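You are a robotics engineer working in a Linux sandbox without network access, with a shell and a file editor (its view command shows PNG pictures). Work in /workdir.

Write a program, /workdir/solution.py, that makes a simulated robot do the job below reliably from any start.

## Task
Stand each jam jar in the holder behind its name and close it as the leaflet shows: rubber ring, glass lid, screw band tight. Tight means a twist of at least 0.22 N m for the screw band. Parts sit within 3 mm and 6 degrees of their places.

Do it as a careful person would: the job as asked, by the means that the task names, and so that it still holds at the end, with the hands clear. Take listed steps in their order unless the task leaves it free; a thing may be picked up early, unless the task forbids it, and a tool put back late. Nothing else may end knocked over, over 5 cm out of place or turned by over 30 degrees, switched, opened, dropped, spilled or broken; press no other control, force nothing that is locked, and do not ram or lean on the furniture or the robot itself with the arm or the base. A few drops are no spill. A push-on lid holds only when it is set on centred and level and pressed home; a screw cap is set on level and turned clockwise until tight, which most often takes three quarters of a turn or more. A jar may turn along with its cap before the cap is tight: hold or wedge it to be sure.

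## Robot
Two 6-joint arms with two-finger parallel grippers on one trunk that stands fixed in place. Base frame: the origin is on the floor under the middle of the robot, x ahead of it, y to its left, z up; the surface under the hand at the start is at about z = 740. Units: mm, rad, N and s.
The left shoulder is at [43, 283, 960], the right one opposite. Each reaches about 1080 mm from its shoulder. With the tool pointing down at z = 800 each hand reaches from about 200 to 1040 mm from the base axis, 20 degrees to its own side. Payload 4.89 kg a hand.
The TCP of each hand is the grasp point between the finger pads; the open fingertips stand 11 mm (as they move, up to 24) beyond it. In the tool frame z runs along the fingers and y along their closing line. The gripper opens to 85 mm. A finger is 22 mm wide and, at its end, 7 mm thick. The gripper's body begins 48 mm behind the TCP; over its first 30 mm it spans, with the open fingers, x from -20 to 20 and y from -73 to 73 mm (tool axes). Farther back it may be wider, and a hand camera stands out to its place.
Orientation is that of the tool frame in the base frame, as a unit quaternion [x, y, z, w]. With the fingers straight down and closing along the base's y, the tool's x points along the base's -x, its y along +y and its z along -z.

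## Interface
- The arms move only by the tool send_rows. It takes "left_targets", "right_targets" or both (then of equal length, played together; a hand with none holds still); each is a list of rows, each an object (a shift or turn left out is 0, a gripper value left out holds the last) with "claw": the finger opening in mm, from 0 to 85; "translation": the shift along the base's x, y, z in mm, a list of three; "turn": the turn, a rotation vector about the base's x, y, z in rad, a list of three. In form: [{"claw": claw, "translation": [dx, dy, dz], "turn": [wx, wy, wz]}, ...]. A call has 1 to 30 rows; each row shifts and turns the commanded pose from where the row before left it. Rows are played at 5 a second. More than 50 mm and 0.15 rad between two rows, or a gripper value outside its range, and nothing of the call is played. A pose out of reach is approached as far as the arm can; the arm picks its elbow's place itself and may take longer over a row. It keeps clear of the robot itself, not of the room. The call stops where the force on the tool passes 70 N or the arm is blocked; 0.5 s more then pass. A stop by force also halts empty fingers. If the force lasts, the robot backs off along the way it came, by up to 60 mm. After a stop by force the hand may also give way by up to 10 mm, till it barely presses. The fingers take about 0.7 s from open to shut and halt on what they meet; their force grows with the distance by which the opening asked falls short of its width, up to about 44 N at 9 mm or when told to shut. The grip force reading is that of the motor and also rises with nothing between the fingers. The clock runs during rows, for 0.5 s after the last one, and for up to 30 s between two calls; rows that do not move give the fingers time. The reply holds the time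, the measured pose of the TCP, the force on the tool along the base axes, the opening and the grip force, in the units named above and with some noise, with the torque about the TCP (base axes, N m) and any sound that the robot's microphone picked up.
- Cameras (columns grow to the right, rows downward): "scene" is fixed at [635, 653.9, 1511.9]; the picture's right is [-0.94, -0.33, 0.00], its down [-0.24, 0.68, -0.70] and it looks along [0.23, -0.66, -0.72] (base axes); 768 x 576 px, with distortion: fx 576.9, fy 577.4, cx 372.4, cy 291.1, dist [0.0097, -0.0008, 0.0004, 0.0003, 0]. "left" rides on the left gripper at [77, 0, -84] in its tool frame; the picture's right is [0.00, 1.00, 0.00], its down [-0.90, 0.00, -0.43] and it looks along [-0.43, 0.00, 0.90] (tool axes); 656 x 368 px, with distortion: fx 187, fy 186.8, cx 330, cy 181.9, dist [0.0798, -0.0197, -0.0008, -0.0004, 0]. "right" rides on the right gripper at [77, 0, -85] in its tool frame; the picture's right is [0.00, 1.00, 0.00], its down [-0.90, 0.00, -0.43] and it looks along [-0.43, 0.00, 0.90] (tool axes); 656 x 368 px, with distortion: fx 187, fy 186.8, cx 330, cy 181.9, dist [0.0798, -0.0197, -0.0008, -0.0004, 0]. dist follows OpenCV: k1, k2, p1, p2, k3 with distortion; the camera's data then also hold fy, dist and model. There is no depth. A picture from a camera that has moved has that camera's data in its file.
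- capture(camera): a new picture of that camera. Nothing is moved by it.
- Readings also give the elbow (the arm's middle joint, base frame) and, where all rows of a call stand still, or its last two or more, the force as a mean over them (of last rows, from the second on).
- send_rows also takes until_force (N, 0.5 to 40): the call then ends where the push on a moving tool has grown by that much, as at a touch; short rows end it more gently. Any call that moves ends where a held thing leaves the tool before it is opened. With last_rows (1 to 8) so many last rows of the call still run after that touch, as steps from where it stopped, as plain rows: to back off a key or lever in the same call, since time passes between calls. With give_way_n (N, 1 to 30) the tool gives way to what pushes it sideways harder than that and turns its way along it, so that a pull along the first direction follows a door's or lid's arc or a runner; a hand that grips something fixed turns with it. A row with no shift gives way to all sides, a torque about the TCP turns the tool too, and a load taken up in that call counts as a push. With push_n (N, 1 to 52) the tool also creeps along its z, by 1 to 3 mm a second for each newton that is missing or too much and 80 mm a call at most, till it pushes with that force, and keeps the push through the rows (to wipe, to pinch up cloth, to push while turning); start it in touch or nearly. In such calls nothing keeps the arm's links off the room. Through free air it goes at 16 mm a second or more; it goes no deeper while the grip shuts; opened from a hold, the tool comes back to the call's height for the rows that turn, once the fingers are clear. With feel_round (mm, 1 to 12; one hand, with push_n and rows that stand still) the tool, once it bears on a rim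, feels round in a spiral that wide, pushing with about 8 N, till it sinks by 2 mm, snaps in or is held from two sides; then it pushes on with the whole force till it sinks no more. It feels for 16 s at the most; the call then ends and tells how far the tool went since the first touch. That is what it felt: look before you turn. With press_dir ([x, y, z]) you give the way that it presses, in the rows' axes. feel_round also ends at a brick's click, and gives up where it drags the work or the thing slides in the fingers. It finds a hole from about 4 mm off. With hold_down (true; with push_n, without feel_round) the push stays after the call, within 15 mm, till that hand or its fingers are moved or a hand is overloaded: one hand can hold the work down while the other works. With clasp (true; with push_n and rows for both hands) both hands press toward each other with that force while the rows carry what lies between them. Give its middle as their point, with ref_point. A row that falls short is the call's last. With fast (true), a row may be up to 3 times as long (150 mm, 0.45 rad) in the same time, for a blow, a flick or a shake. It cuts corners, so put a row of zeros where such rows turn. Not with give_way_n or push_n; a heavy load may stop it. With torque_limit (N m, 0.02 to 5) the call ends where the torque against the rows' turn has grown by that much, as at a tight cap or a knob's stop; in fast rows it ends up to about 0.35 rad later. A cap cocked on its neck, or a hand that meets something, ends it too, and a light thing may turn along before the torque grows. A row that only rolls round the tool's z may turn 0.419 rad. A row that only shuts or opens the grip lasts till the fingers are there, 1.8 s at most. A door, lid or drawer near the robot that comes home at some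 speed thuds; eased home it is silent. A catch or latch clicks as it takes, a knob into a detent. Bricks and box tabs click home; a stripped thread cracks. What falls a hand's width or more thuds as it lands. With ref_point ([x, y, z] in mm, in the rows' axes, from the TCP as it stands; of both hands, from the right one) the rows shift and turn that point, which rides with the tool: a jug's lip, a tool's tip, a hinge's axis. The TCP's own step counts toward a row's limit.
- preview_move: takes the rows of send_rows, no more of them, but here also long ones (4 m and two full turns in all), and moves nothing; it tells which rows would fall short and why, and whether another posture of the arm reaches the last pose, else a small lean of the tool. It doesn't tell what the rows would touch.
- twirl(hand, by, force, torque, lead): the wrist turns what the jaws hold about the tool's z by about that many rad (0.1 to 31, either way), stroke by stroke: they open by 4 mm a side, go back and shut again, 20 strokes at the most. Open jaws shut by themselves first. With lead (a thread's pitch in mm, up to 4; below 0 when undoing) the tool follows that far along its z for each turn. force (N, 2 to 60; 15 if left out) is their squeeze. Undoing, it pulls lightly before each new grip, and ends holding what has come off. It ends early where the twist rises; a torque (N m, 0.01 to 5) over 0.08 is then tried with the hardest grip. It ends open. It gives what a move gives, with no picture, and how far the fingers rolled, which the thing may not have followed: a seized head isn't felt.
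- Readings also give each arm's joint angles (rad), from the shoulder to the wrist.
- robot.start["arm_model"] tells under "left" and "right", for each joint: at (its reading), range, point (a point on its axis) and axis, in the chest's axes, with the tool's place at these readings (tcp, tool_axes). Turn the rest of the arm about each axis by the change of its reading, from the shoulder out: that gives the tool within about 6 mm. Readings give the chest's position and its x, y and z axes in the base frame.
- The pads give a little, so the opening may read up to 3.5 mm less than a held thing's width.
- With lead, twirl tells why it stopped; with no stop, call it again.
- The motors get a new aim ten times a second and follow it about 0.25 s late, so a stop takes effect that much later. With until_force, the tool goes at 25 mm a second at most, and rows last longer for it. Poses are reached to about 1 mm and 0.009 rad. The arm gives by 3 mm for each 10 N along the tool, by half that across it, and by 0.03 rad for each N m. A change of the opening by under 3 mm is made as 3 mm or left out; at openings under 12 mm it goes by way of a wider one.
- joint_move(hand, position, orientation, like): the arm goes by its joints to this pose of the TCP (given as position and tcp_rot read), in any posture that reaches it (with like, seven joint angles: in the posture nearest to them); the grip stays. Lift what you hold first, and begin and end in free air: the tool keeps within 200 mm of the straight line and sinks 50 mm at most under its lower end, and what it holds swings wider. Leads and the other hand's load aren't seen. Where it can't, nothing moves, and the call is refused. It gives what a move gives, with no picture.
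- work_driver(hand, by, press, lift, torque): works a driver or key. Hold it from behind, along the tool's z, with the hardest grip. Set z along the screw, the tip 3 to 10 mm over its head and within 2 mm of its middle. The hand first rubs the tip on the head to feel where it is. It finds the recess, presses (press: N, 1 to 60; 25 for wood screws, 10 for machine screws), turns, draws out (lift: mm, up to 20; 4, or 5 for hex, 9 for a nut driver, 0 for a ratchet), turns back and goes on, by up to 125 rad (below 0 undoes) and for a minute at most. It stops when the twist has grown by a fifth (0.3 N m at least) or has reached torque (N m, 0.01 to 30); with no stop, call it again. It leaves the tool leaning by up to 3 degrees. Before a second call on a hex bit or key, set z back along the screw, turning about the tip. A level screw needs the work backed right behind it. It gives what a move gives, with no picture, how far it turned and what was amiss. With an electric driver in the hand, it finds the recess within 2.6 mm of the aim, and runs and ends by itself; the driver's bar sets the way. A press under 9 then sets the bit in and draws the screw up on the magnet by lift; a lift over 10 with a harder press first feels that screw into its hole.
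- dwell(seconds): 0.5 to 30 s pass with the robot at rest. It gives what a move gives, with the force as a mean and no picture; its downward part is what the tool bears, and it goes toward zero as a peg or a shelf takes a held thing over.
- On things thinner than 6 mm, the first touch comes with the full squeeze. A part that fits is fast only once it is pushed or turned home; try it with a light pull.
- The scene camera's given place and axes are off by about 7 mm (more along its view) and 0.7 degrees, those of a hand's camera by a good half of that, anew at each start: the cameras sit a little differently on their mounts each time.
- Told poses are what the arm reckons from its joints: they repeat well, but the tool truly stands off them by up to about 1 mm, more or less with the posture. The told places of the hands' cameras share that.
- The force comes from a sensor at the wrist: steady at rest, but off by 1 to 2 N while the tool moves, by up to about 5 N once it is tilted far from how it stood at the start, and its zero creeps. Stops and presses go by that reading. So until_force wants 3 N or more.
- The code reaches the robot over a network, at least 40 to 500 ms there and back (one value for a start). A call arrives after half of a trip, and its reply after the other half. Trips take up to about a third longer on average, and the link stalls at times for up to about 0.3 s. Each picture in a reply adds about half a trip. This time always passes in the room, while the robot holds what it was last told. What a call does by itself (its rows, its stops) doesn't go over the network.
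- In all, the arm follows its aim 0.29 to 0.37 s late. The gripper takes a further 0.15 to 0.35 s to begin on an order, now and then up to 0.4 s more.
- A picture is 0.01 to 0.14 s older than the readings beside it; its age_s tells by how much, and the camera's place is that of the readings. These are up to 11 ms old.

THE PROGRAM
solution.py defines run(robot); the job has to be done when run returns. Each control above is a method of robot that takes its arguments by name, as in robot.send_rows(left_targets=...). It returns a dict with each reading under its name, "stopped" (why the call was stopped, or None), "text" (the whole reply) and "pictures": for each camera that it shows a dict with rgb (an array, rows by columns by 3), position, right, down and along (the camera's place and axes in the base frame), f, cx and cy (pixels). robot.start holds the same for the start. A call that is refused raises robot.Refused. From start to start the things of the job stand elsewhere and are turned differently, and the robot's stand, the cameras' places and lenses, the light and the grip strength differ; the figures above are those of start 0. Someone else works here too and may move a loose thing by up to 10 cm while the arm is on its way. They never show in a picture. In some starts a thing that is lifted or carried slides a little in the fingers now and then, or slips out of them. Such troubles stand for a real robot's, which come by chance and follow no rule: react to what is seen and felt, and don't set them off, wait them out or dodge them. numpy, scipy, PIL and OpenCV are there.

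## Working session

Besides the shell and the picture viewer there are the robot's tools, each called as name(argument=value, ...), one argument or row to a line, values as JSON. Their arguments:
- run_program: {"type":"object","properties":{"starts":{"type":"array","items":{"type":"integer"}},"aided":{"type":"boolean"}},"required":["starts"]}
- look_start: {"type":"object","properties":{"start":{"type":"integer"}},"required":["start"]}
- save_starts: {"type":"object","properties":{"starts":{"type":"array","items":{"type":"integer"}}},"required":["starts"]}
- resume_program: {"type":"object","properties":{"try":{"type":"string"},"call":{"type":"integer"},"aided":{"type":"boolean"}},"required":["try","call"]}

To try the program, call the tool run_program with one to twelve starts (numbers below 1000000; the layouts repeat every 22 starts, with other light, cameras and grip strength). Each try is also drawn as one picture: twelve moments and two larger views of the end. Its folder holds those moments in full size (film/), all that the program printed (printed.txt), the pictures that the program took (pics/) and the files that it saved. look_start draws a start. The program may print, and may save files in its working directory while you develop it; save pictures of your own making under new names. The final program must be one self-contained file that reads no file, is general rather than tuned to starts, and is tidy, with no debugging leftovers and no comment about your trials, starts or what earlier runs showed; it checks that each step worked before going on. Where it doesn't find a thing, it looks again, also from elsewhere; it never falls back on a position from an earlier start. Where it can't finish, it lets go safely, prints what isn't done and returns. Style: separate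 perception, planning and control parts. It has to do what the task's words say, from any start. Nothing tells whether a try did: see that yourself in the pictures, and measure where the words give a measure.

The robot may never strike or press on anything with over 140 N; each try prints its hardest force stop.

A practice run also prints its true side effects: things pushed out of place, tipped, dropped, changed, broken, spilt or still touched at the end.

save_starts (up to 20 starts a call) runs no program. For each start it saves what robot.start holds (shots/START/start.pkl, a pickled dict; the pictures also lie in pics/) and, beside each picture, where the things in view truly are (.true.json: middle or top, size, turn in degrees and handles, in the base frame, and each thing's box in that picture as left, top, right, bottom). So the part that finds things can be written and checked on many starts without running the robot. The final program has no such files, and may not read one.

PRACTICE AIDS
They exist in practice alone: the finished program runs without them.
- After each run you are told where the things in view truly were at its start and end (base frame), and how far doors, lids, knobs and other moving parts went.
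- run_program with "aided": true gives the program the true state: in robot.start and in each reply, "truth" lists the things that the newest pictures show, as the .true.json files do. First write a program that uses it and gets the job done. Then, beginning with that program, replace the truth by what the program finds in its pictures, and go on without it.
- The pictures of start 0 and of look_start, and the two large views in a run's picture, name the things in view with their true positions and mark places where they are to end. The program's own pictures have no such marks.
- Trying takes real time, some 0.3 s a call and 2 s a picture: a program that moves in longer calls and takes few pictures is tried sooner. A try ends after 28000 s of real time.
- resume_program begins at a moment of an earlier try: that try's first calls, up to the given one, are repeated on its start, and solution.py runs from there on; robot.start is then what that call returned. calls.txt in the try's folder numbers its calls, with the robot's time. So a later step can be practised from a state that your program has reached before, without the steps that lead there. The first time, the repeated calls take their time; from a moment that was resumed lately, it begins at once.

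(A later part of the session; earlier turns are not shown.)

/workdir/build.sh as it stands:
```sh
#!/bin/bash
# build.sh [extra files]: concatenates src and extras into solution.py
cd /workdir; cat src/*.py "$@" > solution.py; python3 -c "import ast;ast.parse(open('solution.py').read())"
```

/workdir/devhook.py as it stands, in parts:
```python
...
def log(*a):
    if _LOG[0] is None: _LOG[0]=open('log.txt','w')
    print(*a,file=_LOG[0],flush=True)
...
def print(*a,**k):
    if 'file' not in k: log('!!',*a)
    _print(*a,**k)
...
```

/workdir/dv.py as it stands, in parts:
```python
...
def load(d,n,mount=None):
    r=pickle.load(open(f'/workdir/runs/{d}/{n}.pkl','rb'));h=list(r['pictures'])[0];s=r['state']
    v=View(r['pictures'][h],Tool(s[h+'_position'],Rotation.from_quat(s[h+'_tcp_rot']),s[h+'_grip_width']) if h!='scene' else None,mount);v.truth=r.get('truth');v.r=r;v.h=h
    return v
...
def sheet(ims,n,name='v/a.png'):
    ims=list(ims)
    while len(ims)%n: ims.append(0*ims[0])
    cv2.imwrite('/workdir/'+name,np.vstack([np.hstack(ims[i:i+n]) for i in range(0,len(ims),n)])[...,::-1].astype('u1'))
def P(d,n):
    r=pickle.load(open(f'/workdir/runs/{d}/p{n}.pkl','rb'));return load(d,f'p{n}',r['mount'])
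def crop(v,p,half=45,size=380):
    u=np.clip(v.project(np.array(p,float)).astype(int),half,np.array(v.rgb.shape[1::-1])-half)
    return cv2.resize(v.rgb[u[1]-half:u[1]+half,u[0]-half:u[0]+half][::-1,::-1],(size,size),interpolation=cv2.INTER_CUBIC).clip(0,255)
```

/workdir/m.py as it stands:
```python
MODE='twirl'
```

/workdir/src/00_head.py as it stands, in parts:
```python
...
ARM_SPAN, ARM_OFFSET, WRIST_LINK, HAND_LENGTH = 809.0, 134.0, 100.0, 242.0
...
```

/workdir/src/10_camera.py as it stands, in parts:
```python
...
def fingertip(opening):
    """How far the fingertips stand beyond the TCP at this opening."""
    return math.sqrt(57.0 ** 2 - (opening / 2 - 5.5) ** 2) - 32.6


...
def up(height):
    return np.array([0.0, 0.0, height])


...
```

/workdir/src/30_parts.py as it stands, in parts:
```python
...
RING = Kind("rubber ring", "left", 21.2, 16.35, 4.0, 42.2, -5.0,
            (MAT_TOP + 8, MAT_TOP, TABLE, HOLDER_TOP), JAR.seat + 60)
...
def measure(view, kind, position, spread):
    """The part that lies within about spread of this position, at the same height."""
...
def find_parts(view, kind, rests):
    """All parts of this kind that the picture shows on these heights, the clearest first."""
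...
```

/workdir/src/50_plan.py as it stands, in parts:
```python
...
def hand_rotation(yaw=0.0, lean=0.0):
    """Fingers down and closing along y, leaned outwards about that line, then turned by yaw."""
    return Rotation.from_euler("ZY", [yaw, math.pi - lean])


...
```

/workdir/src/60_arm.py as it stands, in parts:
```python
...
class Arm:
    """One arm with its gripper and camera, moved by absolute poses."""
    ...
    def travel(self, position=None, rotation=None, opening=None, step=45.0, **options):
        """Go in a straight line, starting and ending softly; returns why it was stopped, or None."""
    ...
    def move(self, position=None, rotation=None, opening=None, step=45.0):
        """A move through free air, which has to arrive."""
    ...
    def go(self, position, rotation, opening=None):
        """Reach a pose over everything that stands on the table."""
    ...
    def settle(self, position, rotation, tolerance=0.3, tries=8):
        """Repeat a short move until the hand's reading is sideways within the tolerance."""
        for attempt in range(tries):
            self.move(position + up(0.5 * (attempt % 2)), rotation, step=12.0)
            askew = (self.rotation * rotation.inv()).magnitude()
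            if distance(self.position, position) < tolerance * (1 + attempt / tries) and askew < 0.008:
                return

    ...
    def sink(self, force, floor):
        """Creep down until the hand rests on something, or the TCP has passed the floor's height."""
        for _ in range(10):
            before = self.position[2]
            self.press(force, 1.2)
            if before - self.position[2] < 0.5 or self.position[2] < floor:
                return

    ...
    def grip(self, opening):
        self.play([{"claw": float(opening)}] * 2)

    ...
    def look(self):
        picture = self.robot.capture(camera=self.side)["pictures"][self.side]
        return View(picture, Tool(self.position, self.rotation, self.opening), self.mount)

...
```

View /workdir/v/a.png

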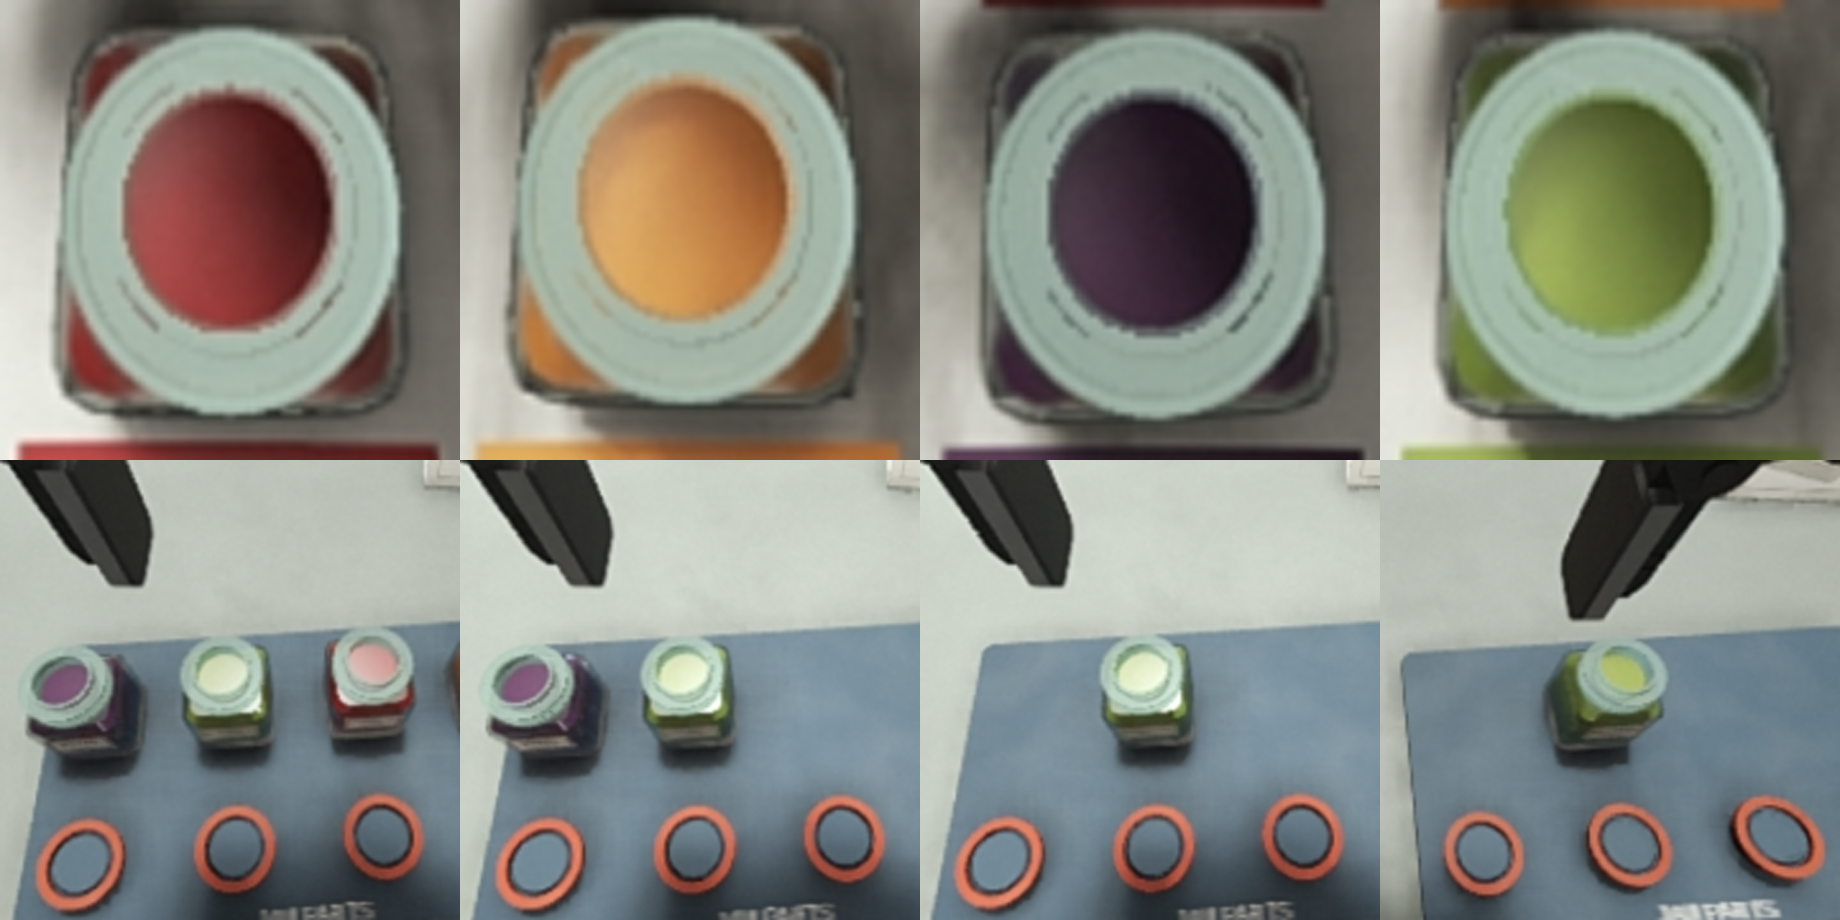

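```bash
cd /workdir
for r in 010 011 012 013; do echo == $r; grep -a "grip" runs/${r}_start1/log.txt | sed 's/ F .* w / w /' | cut -c1-90 | head -8; done; python3 - <<'E'
from dv import *
ims=[]
for n in (197,200,265):
    try: v=P('021_start1',n)
    except: continue
import glob,re
fs=sorted(int(re.findall(r'p(\d+)',f)[-1]) for f in glob.glob('runs/021_start1/p*.pkl'));print([f for f in fs if 180<f<360])
E
```

```text
== 010
#9 t249.1 l grip<run<run [841.8, 391.3, 783.5] [-0.0, 0.3, -0.1] w 42.4 1.5 
#25 t272.0 l grip<run<run [743.0, -30.5, 835.1] [-0.0, 0.3, -0.1] w 52.4 0.1 
#33 t284.6 l grip<run<run [847.5, 311.7, 782.9] [-0.0, -0.1, 0.1] w 42.4 4.1 
== 011
#8 t247.9 l grip<run<run [841.4, 391.0, 782.5] [0.0, 0.0, 0.1] w 42.4 14.3 
== 012
#14 t258.8 l grip<run<run [841.8, 391.0, 776.1] [-0.2, 0.0, 0.0] w 42.0 17.6 
    L.move(L.position+up(20));L.look();log(near(robot,'ring',c));L.move(p);L.grip(54);L.mo
== 013
#9 t249.2 l grip<run<run [841.5, 391.1, 775.8] [0.0, 0.0, 0.1] w 42.0 1.8 
#18 t260.2 l grip<run<run [841.4, 391.3, 778.7] [0.0, 0.0, 0.1] w 54.0 0.1 
#26 t271.5 l grip<run<run [847.4, 311.9, 775.4] [0.0, 0.0, 0.1] w 42.0 5.1 
#35 t282.4 l grip<run<run [847.3, 312.0, 777.9] [0.0, 0.0, 0.2] w 54.3 0.1 
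#44 t295.1 l grip<run<run [853.8, 232.1, 775.4] [0.0, 0.0, 0.1] w 42.0 11.1 
#51 t301.9 l grip<run<run [854.1, 231.7, 795.7] [0.0, 0.0, 0.1] w 54.3 0.1 
#59 t313.4 l grip<run<run [841.4, 390.9, 779.3] [0.0, 0.0, 0.2] w 42.0 30.1 
#68 t325.0 l grip<run<run [840.8, 391.3, 783.4] [-0.0, -0.1, 0.2] w 54.3 0.1 
[181, 190, 191, 197, 200, 210, 219, 221, 223, 225, 227, 229, 231, 234, 246, 248, 250, 260, 262, 265, 273, 275, 277, 281, 289, 292, 312, 313, 319, 325, 328, 336, 338, 340, 341, 347, 350, 358, 359]
```

```bash
cd /workdir && cat > t9.py <<'E'
from dv import *
import glob,re
ims=[]
def pics(d): return sorted(int(re.findall(r'p(\d+)',f)[-1]) for f in glob.glob(f'runs/{d}/p*.pkl'))
print(pics('013_start1'),pics('012_start1'))
v=P('021_start1',292);ims.append(crop(v,[848,312,760],50,460))
v=P('021_start1',350);ims.append(crop(v,[860,312,760],50,460))
v=P('021_start1',281);ims.append(crop(v,v.tool.position-up(22),50,460))
v=P('021_start1',260);ims.append(crop(v,[750,-45,815],50,460))
for n in pics('013_start1')[1:]:
    v=P('013_start1',n)
    if v.tool.opening<46 and len(ims)<12: ims.append(crop(v,v.tool.position-up(20),50,460));cv2.putText(ims[-1],f'{n} z{v.tool.position[2]:.0f} w{v.tool.opening}',(5,20),0,.7,(255,255,0),2)
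sheet(ims,4)
E
python3 t9.py
```

```text
[2, 5, 11, 13, 15, 17, 20, 23, 28, 30, 32, 34, 37, 40, 46, 48, 50, 53, 56, 61, 63, 65, 67, 70, 73, 78, 80, 82, 84, 87, 90, 93, 105, 107, 109, 111, 113] [2, 6, 11, 15, 17, 19, 21, 23, 25]
```

View /workdir/v/a.png

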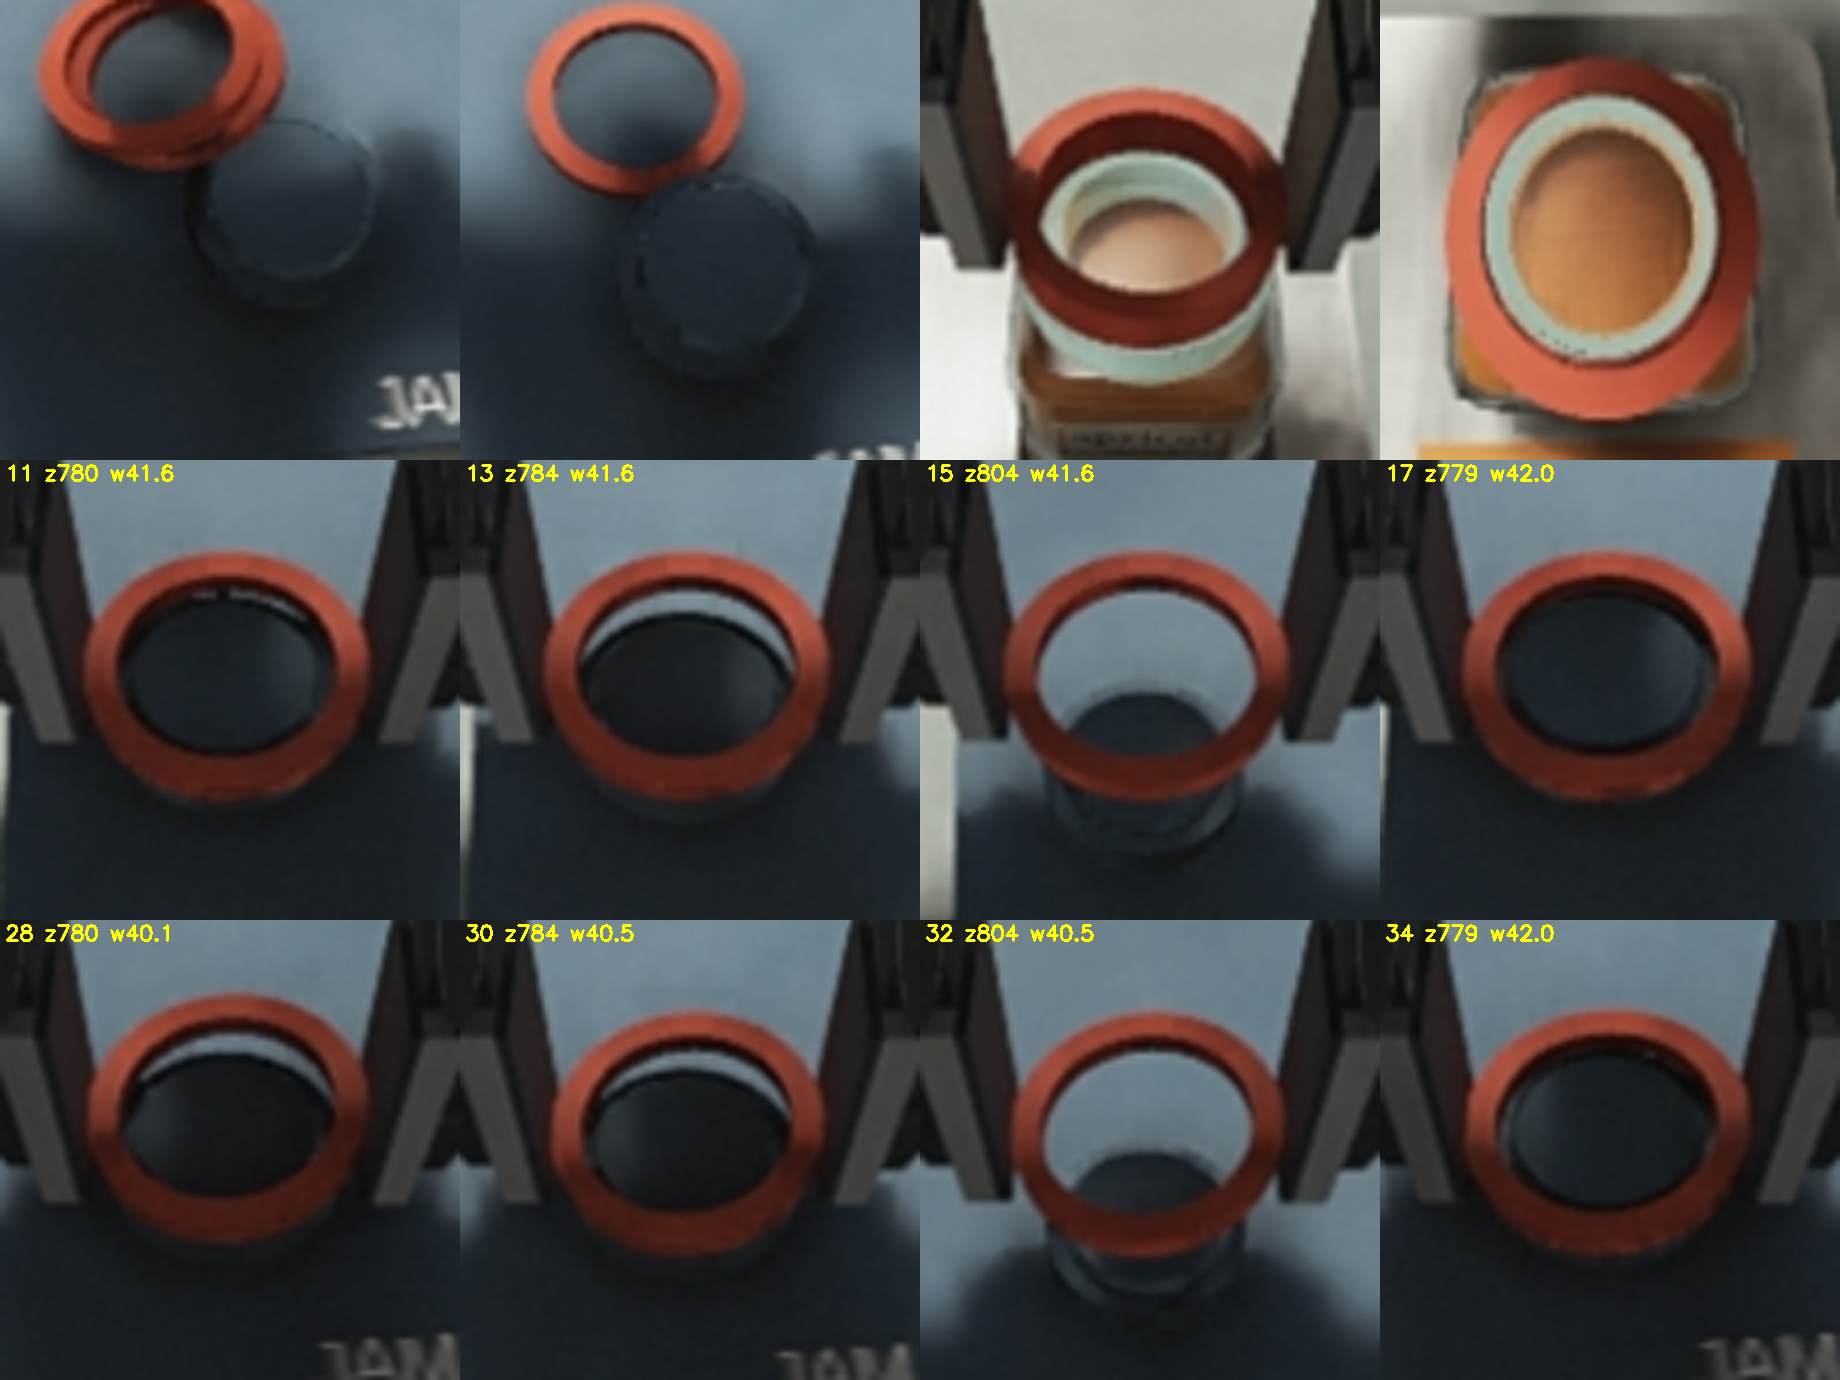

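```bash
cd /workdir && sed -i "s/txt=' '.join(x for x in rep\['text'\].split('\\\\n') if not x.startswith((/txt=' '.join(x for x in rep['text'].split('\\\\n') if not x.startswith(('stops so far',/" devhook.py && grep -c "stops so far" devhook.py && python3 - <<'E'
import pickle
a=pickle.load(open('/workdir/runs/021_start1/p176.pkl','rb'))['mount'];b=pickle.load(open('/workdir/runs/021_start1/p541.pkl','rb'))['mount']
open('/workdir/m.py','w').write(f"ML=np.array({a.tolist()});MR=np.array({b.tolist()})\n")
E
cat > exp5.py <<'E'
def T(robot,n): return [t for t in robot.truth if n in t['name']]
def near(robot,c):
    t=min(T(robot,'ring'),key=lambda t:np.linalg.norm(np.array(t['centre'])-c));return np.array(t['centre']),t['tilt']
def run(robot):
    L=Arm(robot,'left');L.mount=ML;D=hand_rotation()
    L.go([900,270,950],D,85);rings=find_parts(L.look(),RING,(760.,))
    for k,(aim,r) in enumerate([(7.5,16.6),(5,17),(0,17),(0,18.5),(3,16),(8.5,16.6)]):
        c=rings[k%4].position;L.go(c+up(57),D,85);c=measure(L.look(),RING,c,6).position
        p=c+[0,r,fingertip(20)]
        L.move(p+up(14),D,20);L.settle(p+up(7),D,.4);L.look();L.sink(5,p[2]-3);log('= touch tips',L.position[2]-fingertip(20),L.position-p)
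        L.move(L.position+up(.9),step=5);L.grip(aim);L.look();z0=L.position.copy();log('= grip',aim,r,'tips',L.position[2]-fingertip(L.opening),L.opening,L.squeeze,near(robot,c)[0]-c,near(robot,c)[1])
        st=L.travel(L.aim+up(24),step=8);L.look();t=near(robot,c+up(24));log('= lifted',st,L.opening,L.squeeze,t[0]-c-(L.position-z0),t[1])
        L.travel(L.aim+[0,0,40]);L.travel(L.aim+[-80,-60,0],step=30);L.travel(L.aim+[80,60,0],step=30);L.look();t=near(robot,c+up(64));log('= carried',L.opening,L.squeeze,t[0]-c-(L.position-z0),t[1])
        if t[0][2]>780: L.travel(z0+up(15));L.settle(z0+up(5),D);L.sink(5,z0[2])
        L.grip(20);L.move(L.position+up(40));L.look();t=near(robot,c);log('= end',t[0]-c,t[1])
E
./build.sh m.py exp5.py devhook.py; sed -n 176,177p runs/021_start1/calls.txt | cut -c1-100
```

```text
1
176 325.6 s capture
177 328.9 s send_rows
```

resume_program(
  try="021_start1",
  call=175,
  aided=true,
)

```text
start 1: the program ran to its end; ended at 513 s after 137 calls; force stops 0; side effects: none; picture: runs/022_start1/film.png
truly, at the start (base frame, mm): marble jar holder middle [906.0, 11.0, 755.0], turned -89.0 degrees; strawberry jam jar middle [935.0, 239.0, 783.0], turned -86.0 degrees; apricot jam jar middle [942.0, 159.0, 783.0], turned -86.0 degrees; plum jam jar middle [923.0, 398.0, 783.0], turned -86.0 degrees; gooseberry jam jar middle [929.0, 318.0, 783.0], turned -86.0 degrees; rubber ring middle [841.0, 392.0, 762.0], turned -86.0 degrees; rubber ring middle [848.0, 312.0, 762.0], turned -86.0 degrees; rubber ring middle [854.0, 232.0, 762.0], turned -86.0 degrees; rubber ring middle [860.0, 153.0, 762.0], turned -86.0 degrees; glass lid middle [795.0, -175.0, 753.0], turned -74.0 degrees; glass lid middle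 [816.0, -252.0, 753.0], turned -74.0 degrees; glass lid middle [838.0, -329.0, 753.0], turned -74.0 degrees; glass lid middle [860.0, -406.0, 753.0], turned -74.0 degrees; screw band middle [874.0, -153.0, 762.0], turned -164.0 degrees; screw band middle [895.0, -230.0, 762.0], turned -164.0 degrees; screw band middle [917.0, -307.0, 762.0], turned -164.0 degrees
truly, at the end (base frame, mm): marble jar holder middle [699.0, -4.0, 755.0], turned -90.0 degrees; strawberry jam jar middle [749.0, 37.0, 783.0], turned -90.0 degrees; apricot jam jar middle [750.0, -45.0, 783.0], turned -90.0 degrees; plum jam jar middle [669.0, 37.0, 783.0], turned -87.0 degrees; gooseberry jam jar middle [670.0, -46.0, 783.0], turned -89.0 degrees; rubber ring middle [842.0, 391.0, 762.0], turned -85.0 degrees; rubber ring middle [848.0, 311.0, 762.0], turned -87.0 degrees; rubber ring middle [853.0, 234.0, 762.0], turned -86.0 degrees; rubber ring middle [861.0, 152.0, 762.0], turned -83.0 degrees; glass lid middle [795.0, -175.0, 753.0], turned -74.0 degrees; glass lid middle [816.0, -252.0, 753.0], turned -74.0 degrees; glass lid middle [838.0, -329.0, 753.0], turned -74.0 degrees; glass lid middle [860.0, -406.0, 753.0], turned -74.0 degrees; screw band middle [874.0, -153.0, 762.0], turned -164.0 degrees; screw band middle [895.0, -230.0, 762.0], turned -164.0 degrees; screw band middle [917.0, -307.0, 762.0], turned -164.0 degrees
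```

```bash
cd /workdir && grep "^=" runs/022_start1/log.txt | cut -c1-150; cat > t9.py <<'E'
from dv import *
import glob,re
ims=[]
def pics(d): return sorted(int(re.findall(r'p(\d+)',f)[-1]) for f in glob.glob(f'runs/{d}/p*.pkl'))
d='022_start1'
for n in pics(d):
    v=P(d,n)
    if v.tool.opening<17 and len(ims)<18: ims.append(crop(v,v.tool.position-up(22)-[0,12,0],45,310));cv2.putText(ims[-1],f'{n} z{v.tool.position[2]:.0f} w{v.tool.opening}',(5,20),0,.7,(255,255,0),2)
sheet(ims,6)
E
python3 t9.py
```

```text
= touch tips 762.5779092253725 [0.31 0.04 2.58]
= grip 7.5 16.6 tips 762.5316754678531 7.2 0.4 [0.51 0.54 5.  ] 9
= lifted None 6.8 0.0 [  0.21   0.64 -20.  ] 0
= carried 6.8 0.1 [  0.51  -0.26 -59.8 ] 0
= end [-0.49  0.54  2.  ] 0
= touch tips 762.7779092253726 [0.2  0.19 2.78]
= grip 5 17 tips 763.2335775698875 3.2 1.7 [ 1.   -0.01  2.  ] 0
= lifted None 4.4 0.1 [  1.1   -0.31 -20.3 ] 0
= carried 4.4 0.0 [  1.2   -0.51 -60.7 ] 0
= end [ 1.   -0.01  2.  ] 0
= touch tips 762.5779092253725 [ 0.35 -0.73  2.58]
= grip 0 17 tips 763.0659714104489 0.0 24.3 [-0.65 -0.43  2.  ] 0
= lifted None 0.0 24.9 [ -0.85  -0.53 -20.2 ] 0
= carried 0.0 24.5 [ -0.35  -0.33 -60.2 ] 0
= end [-0.65 -0.43  2.  ] 0
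= touch tips 762.6779092253726 [-0.53  0.15  2.68]
= grip 0 18.5 tips 762.2659714104489 0.0 22.1 [-0.83  4.35  2.  ] 9
= lifted None 0.0 21.7 [ -1.53   2.95 -21.8 ] 6
= carried 0.0 22.5 [ -1.13   3.35 -62.2 ] 6
= end [-0.83  3.35  2.  ] 6
= touch tips 762.7779092253726 [0.03 0.03 2.78]
= grip 3 16 tips 763.3982614702684 1.5 2.3 [ 0.23 -0.27  2.  ] 0
= lifted None 2.9 0.1 [  0.43   0.13 -21.2 ] 0
= carried 2.9 0.0 [  0.13  -0.07 -60.6 ] 0
= end [ 0.23 -0.27  2.  ] 0
= touch tips 762.5779092253725 [-0.28 -0.46  2.58]
= grip 8.5 16.6 tips 762.6116020579627 8.7 0.4 [0.22 0.24 3.  ] 3
= lifted None 8.4 0.0 [  0.12  -0.76 -21.4 ] 0
= carried 8.4 0.0 [  0.12  -0.76 -61.4 ] 0
= end [0.22 0.24 2.  ] 0
```

View /workdir/v/a.png

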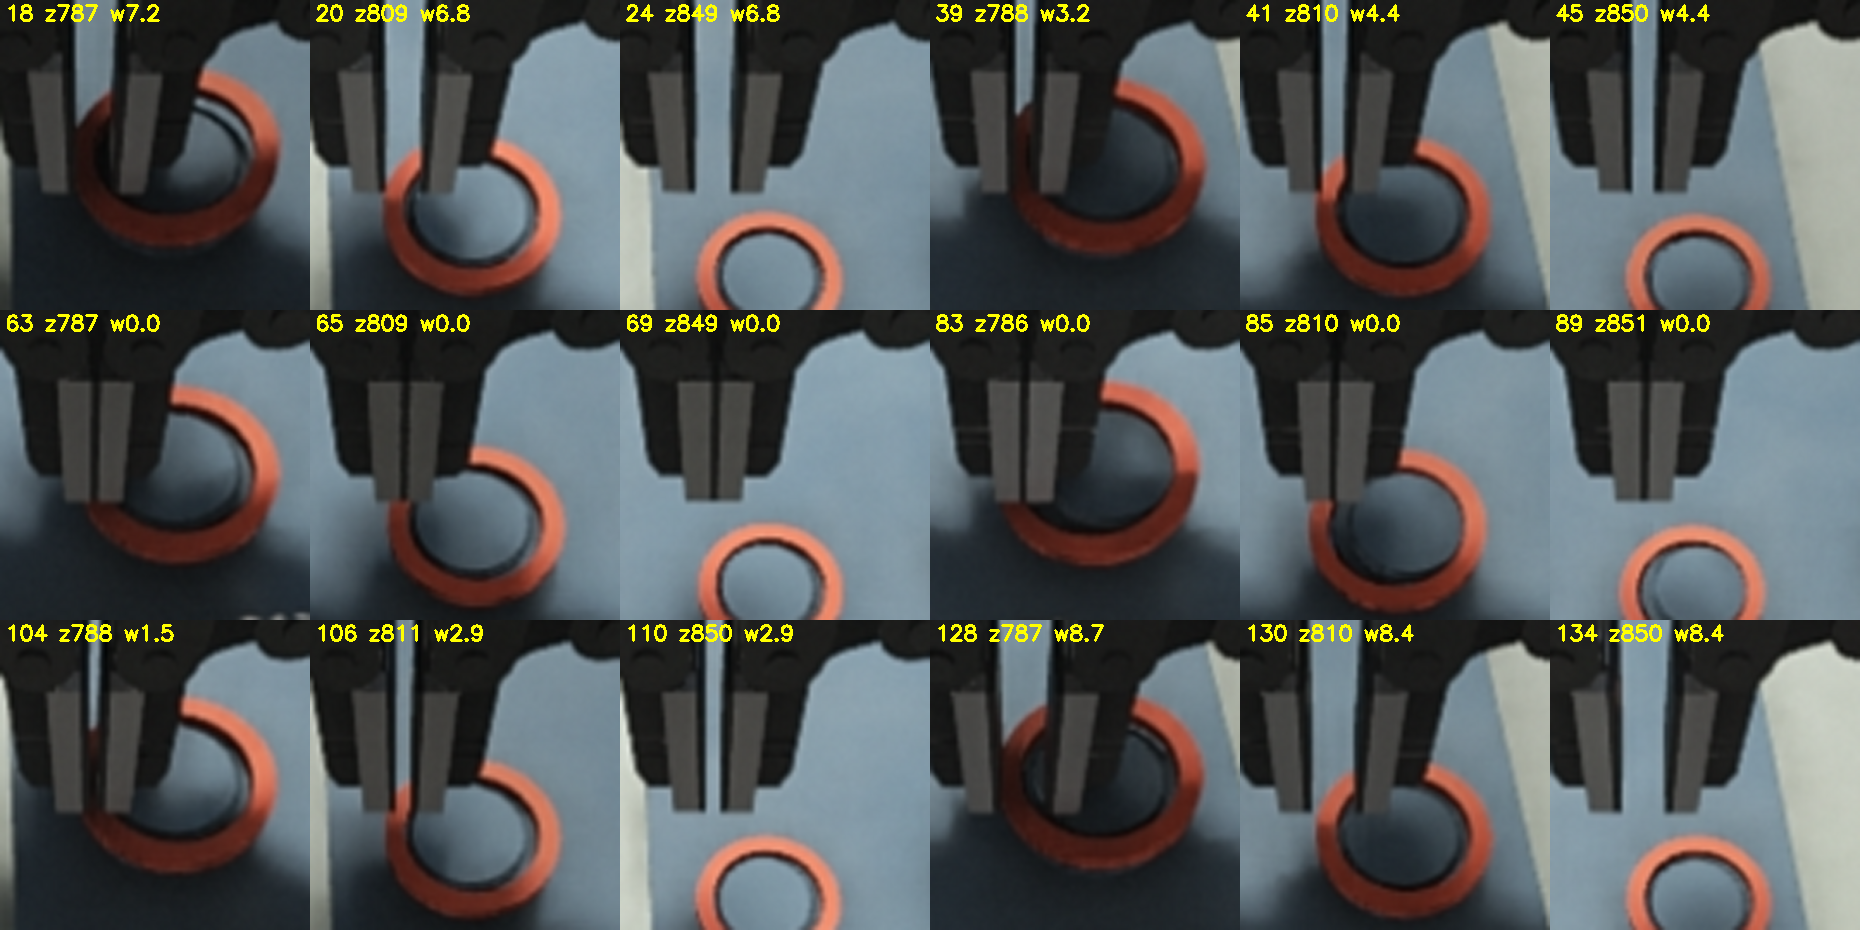

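```bash
cd /workdir; cat build.sh; wc -l src/*.py; cat src/00_head.py src/10_camera.py
```

```text
#!/bin/bash
# build.sh [extra files]: concatenates src and extras into solution.py
cd /workdir; cat src/*.py "$@" > solution.py; python3 -c "import ast;ast.parse(open('solution.py').read())"
   43 src/00_head.py
  252 src/10_camera.py
  105 src/20_holder.py
  137 src/30_parts.py
   78 src/40_held.py
  143 src/50_plan.py
  171 src/60_arm.py
  371 src/70_job.py
 1300 total
"""Stand four jam jars in their holder and close each with its ring, lid and band.

The holder is drawn towards the robot, where both hands reach all pockets from straight above,
is filled in the leaflet's order, and is pushed back to its place.
Lengths are in mm, angles in rad, forces in N, all in the robot's base frame.
"""
import itertools
import math
from dataclasses import dataclass
from functools import cached_property

import cv2
import numpy as np
from scipy.optimize import least_squares, linear_sum_assignment
from scipy.spatial.transform import Rotation

# The table and the set
TABLE = 740.0
WORK_AREA = ((570, -660), (1130, 660))
MAT_TOP, MAT_SIZE = TABLE + 12, (185.5, 309.5)
HOLDER_TOP, HOLDER_SIZE, HOLDER_CORNER = TABLE + 30, (180.0, 170.0), 16.0
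POCKETS = ((50.0, -41.0), (50.0, 41.0), (-30.0, -41.0), (-30.0, 41.0))
POCKET_WIDTH = 49.4
LABEL_SIZE, LABEL_OFFSET = (16.7, 62.0), 39.0
JAR_WIDTH = 48.0
BAND_TOP = 825.0
FLAVOURS = {"apricot": (0.51, -0.63), "strawberry": (0.75, -0.06),  # logs of red and blue over green
            "gooseberry": (-0.10, -0.63), "plum": (0.25, 0.13)}

# The robot
SIDES = {"left": 1, "right": -1}
SHOULDER = (60.0, 420.0, 960.0)
ARM_SPAN, ARM_OFFSET, WRIST_LINK, HAND_LENGTH = 809.0, 134.0, 100.0, 242.0
FINGER_WIDTH, CAMERA_OFFSET, FULLY_OPEN = 22.0, 77.0, 85.0

# The way of working
WORK_X = 685.0          # where the holder's middle stands while it is filled
CLEAR = BAND_TOP + 12   # nothing on the table reaches this height
STROKE = 2.0            # the wrist turns this far either way
TWIST = 0.35            # N m to which a band is tightened
TRIES = 5


# ================================================================ perception

def fingertip(opening):
    """How far the fingertips stand beyond the TCP at this opening."""
    return math.sqrt(57.0 ** 2 - (opening / 2 - 5.5) ** 2) - 32.6


def resample(image, pixels):
    flat = np.asarray(pixels, np.float32).reshape(-1, pixels.shape[-2], 2)
    out = cv2.remap(image, flat[..., 0], flat[..., 1], cv2.INTER_CUBIC, borderMode=cv2.BORDER_REPLICATE)
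    return out.reshape(pixels.shape[:-1] + image.shape[2:])


class View:
    """A picture with its camera's pose. A hand camera is placed from the tool's pose and its mount."""

    def __init__(self, picture, tool=None, mount=None):
        self.tool = tool
        self.rgb = picture["rgb"].astype(np.float32)
        self.focal = np.array([picture["f"], picture.get("fy", picture["f"])])
        self.middle = np.array([picture["cx"], picture["cy"]])
        self.dist = picture.get("dist", np.zeros(5))
        self.told = np.array([picture[k] for k in ("right", "down", "along")], float).T
        self.axes, self.origin = self.told, np.array(picture["position"], float)
        if tool is not None:
            given = np.r_[np.zeros(3), (self.origin - tool.position) @ self.told]
            self.seat(given if mount is None else mount)

    def seat(self, mount):
        """Apply a mount: the camera's turn and its place from the TCP, both in its told axes."""
        self.mount = np.array(mount)
        self.axes = self.told @ Rotation.from_rotvec(mount[:3]).as_matrix()
        self.origin = self.tool.position + self.told @ mount[3:]

    def project(self, points):
        q = (np.asarray(points, float) - self.origin) @ self.axes
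        depth = np.maximum(q[..., 2], 1e-3)
        x, y = q[..., 0] / depth, q[..., 1] / depth
        r2 = np.minimum(x * x + y * y, 3.5)
        k1, k2, p1, p2, k3 = self.dist
        g = 1 + r2 * (k1 + r2 * (k2 + r2 * k3))
        lens = np.stack([x * g + 2 * p1 * x * y + p2 * (r2 + 2 * x * x),
                         y * g + p1 * (r2 + 2 * y * y) + 2 * p2 * x * y], -1)
        return np.clip(lens * self.focal + self.middle, -1e4, 1e4)

    def sample(self, pixels):
        return np.clip(resample(self.rgb, pixels), 0, 255)

    @cached_property
    def edges(self):
        return np.dstack(edge_field(self.rgb, 1.0, 0.4))

    def colours(self, points):
        return self.sample(self.project(points))

    def sees(self, points):
        """Which points lie inside the picture and are not behind the gripper."""
        uv = self.project(points)
        rows, cols = self.rgb.shape[:2]
        seen = (uv > 4).all(-1) & (uv[..., 0] < cols - 5) & (uv[..., 1] < rows - 5)
        if self.tool is None:
            return seen
        eye = self.tool.local(self.origin)
        ray = self.tool.local(points) - eye
        half, tip = self.tool.opening / 2, fingertip(self.tool.opening)
        for plane in (12.0, 0.0, -12.0):
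            along = (plane - eye[0]) / np.minimum(ray[..., 0], -1e-6)
            side, back = np.abs(eye[1] + along * ray[..., 1]), tip - eye[2] - along * ray[..., 2]
            inner = half - 2 - np.maximum(back - 36, 0) * max(half - 10, 0) / 34
            outer = np.where(back > 33, 85, half + 11 + 0.3 * back)
            seen &= ~((along < 1) & (((back > -2.5) & (side > inner) & (side < outer)) | (back > 68)))
        return seen

    def plan(self, low, high, height, step):
        """The level plane at this height as a map (rows along x), its points and its valid part."""
        x, y = np.meshgrid(np.arange(low[0], high[0], step), np.arange(low[1], high[1], step),
                           indexing="ij")
        points = np.stack([x, y, np.full(x.shape, float(height))], -1)
        return self.colours(points), points, self.sees(points)


class Tool:
    """Pose and opening of a gripper."""

    def __init__(self, position, rotation, opening):
        self.position, self.rotation, self.opening = np.array(position, float), rotation, opening

    def local(self, points):
        return (np.asarray(points, float) - self.position) @ self.rotation.as_matrix()

    def world(self, points):
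        return np.asarray(points, float) @ self.rotation.as_matrix().T + self.position


def turned(points, yaw):
    """Points turned about the vertical."""
    c, s = math.cos(yaw), math.sin(yaw)
    return np.asarray(points, float) @ np.array([[c, s, 0], [-s, c, 0], [0, 0, 1]])


def up(height):
    return np.array([0.0, 0.0, height])


def distance(a, b):
    """Distance as seen from above."""
    return math.hypot(a[0] - b[0], a[1] - b[1])


def wrap(angle, period=2 * math.pi):
    return (angle + period / 2) % period - period / 2


class Outline:
    """Edges of a thing: points, tangents, and the side (1 left, -1 right, 0 either) that is bright."""

    def __init__(self, points, tangents, bright=0):
        self.points, self.tangents = np.asarray(points, float), np.asarray(tangents, float)
        self.bright = np.zeros(len(self.points)) + bright

    def __add__(self, other):
        return Outline(np.vstack([self.points, other.points]),
                       np.vstack([self.tangents, other.tangents]), np.r_[self.bright, other.bright])

    def only(self, keep):
        return Outline(self.points[keep], self.tangents[keep], self.bright[keep])

    def at(self, position, yaw=0.0):
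        return Outline(turned(self.points, yaw) + position, turned(self.tangents, yaw), self.bright)

    def pitched(self, angle):
        turn = Rotation.from_euler("y", angle)
        return Outline(turn.apply(self.points), turn.apply(self.tangents), self.bright)

    @staticmethod
    def circle(radius, height=0.0, bright=0):
        a = np.linspace(0, 2 * math.pi, int(4 * radius), endpoint=False)
        return Outline(np.c_[radius * np.cos(a), radius * np.sin(a), 0 * a + height],
                       np.c_[-np.sin(a), np.cos(a), 0 * a], bright)

    @staticmethod
    def line(start, end):
        start, end = np.array(start, float), np.array(end, float)
        length = np.linalg.norm(end - start)
        points = np.linspace(start, end, int(length / 1.5) + 1)
        return Outline(points, np.tile((end - start) / length, (len(points), 1)))

    @staticmethod
    def rectangle(middle, size, corner, bright=0, height=0.0):
        points, tangents = [], []
        for k in range(4):
            out, run = size[k % 2] / 2, size[1 - k % 2] / 2 - corner
            along = np.linspace(-run, run, int(run) + 1)
            side = np.c_[0 * along + out, along, 0 * along + height]
            points.append(turned(side, k * math.pi / 2) + [middle[0], middle[1], 0])
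            tangents.append(turned(np.tile([0, 1, 0], (len(along), 1)), k * math.pi / 2))
        return Outline(np.vstack(points), np.vstack(tangents), bright)


def trace(view, outline, reach):
    """Look across each outline point, so many pixels either way, for the picture's edge.

    Returns the edge pixels, the unit normals in the picture, and weights (0 where none is found).
    """
    uv = view.project(outline.points)
    along = view.project(outline.points + 0.5 * outline.tangents) - uv
    along /= np.linalg.norm(along, axis=1, keepdims=True) + 1e-9
    normal = np.c_[along[:, 1], -along[:, 0]]
    steps = np.arange(-reach - 1, reach + 1.01, 0.25)
    line = uv[:, None] + steps[None, :, None] * normal[:, None]
    profile = sum(view.sample(line + k * along[:, None]) for k in (-1, 0, 1)) / 3
    slope = profile[:, 6:] - profile[:, :-6]
    size = np.linalg.norm(slope, axis=2)
    size[(slope.sum(2) * outline.bright[:, None]) < 0] = 0
    steps = steps[3:-3]
    peak = (size[:, 1:-1] >= size[:, :-2]) & (size[:, 1:-1] > size[:, 2:])
    best = 1 + np.argmax(peak * size[:, 1:-1] * np.exp(-(steps[1:-1] / (1.2 * reach)) ** 2), axis=1)
    index = np.arange(len(uv))
    before, top, after = (size[index, best + k] for k in (-1, 0, 1))
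    shift = steps[best] + 0.125 * (before - after) / np.minimum(before - 2 * top + after, -1e-6)
    contrast = top / (profile.mean((1, 2)) + 30)
    found = peak[index, best - 1] & (contrast > 0.06) & view.sees(outline.points)
    weight = np.sqrt(np.minimum(contrast / 0.4, 1)) * found
    return uv + np.where(found, shift, 0)[:, None] * normal, normal, weight


def misfit(view, points, edges):
    pixels, normal, weight = edges
    return ((view.project(points) - pixels) * normal).sum(1) * weight


def fit(view, shape, pose, reaches=(4, 2, 1.5)):
    """Refine pose so that the outline shape(pose) lies on the picture's edges.

    Returns the pose and the share of the outline's points that have an edge on them.
    """
    pose = np.array(pose, float)
    for reach in reaches:
        edges = trace(view, shape(pose), reach)
        if np.count_nonzero(edges[2]) < 12:
            return pose, 0.0
        step = least_squares(lambda d: np.r_[misfit(view, shape(pose + d).points, edges), 0.02 * d],
                             np.zeros(len(pose)), loss="cauchy", f_scale=reach / 4, max_nfev=15)
        pose = pose + step.x
    points = shape(pose).points
    close = (edges[2] > 0) & (np.abs(misfit(view, points, edges)) < 0.7 * edges[2])
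    return pose, close.sum() / max(view.sees(points).sum(), 0.5 * len(points))


def edge_field(image, valid, blur=0.7):
    """Direction of the edges in a map, as a doubled angle, with a length of at most 1."""
    smooth = cv2.GaussianBlur(image, (0, 0), blur)
    gx, gy = np.gradient(smooth, axis=0), np.gradient(smooth, axis=1)
    floor = (0.05 * (smooth.mean(2) + 30)) ** 2
    scale = valid / ((gx * gx + gy * gy).sum(2) + floor)
    return [cv2.GaussianBlur((part.sum(2) * scale).astype(np.float32), (0, 0), blur)
            for part in (gx * gx - gy * gy, 2 * gx * gy)]


def match(field, outline, step):
    """For each cell of a map, how well a level outline laid there agrees with the edges."""
    cells = np.round(outline.points[:, :2] / step).astype(int)
    half = np.abs(cells).max()
    tx, ty = outline.tangents[:, 0], outline.tangents[:, 1]
    score = 0
    for part, value in zip(field, (ty * ty - tx * tx, -2 * tx * ty)):
        kernel = np.zeros((2 * half + 1, 2 * half + 1), np.float32)
        np.add.at(kernel, tuple((cells + half).T), value / len(cells))
        score = score + cv2.filter2D(part, -1, kernel, borderType=cv2.BORDER_CONSTANT)
    return score


def agreement(view, outline, shifts=np.zeros((1, 3))):
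    """For each of these small shifts, how well the outline agrees with the picture's edges."""
    outline = outline.only(view.sees(outline.points))
    if len(outline.points) < 12:
        return np.zeros(len(shifts))
    du, dv = (view.project(outline.points + 0.5 * outline.tangents) - view.project(outline.points)).T
    wanted = np.c_[du * du - dv * dv, -2 * du * dv] / (du * du + dv * dv + 1e-9)[:, None]
    return (resample(view.edges, view.project(outline.points + shifts[:, None])) * wanted).sum(2).mean(1)


def grid(xs=(0,), ys=(0,), zs=(0,)):
    return np.stack(np.meshgrid(xs, ys, zs), -1).reshape(-1, 3).astype(float)


def peaks(score, points, least, apart):
    """The points at which a score map peaks, best first."""
    top = (score >= cv2.dilate(score, np.ones((apart, apart), np.uint8))) & (score > least)
    return points[top][np.argsort(-score[top])]
```

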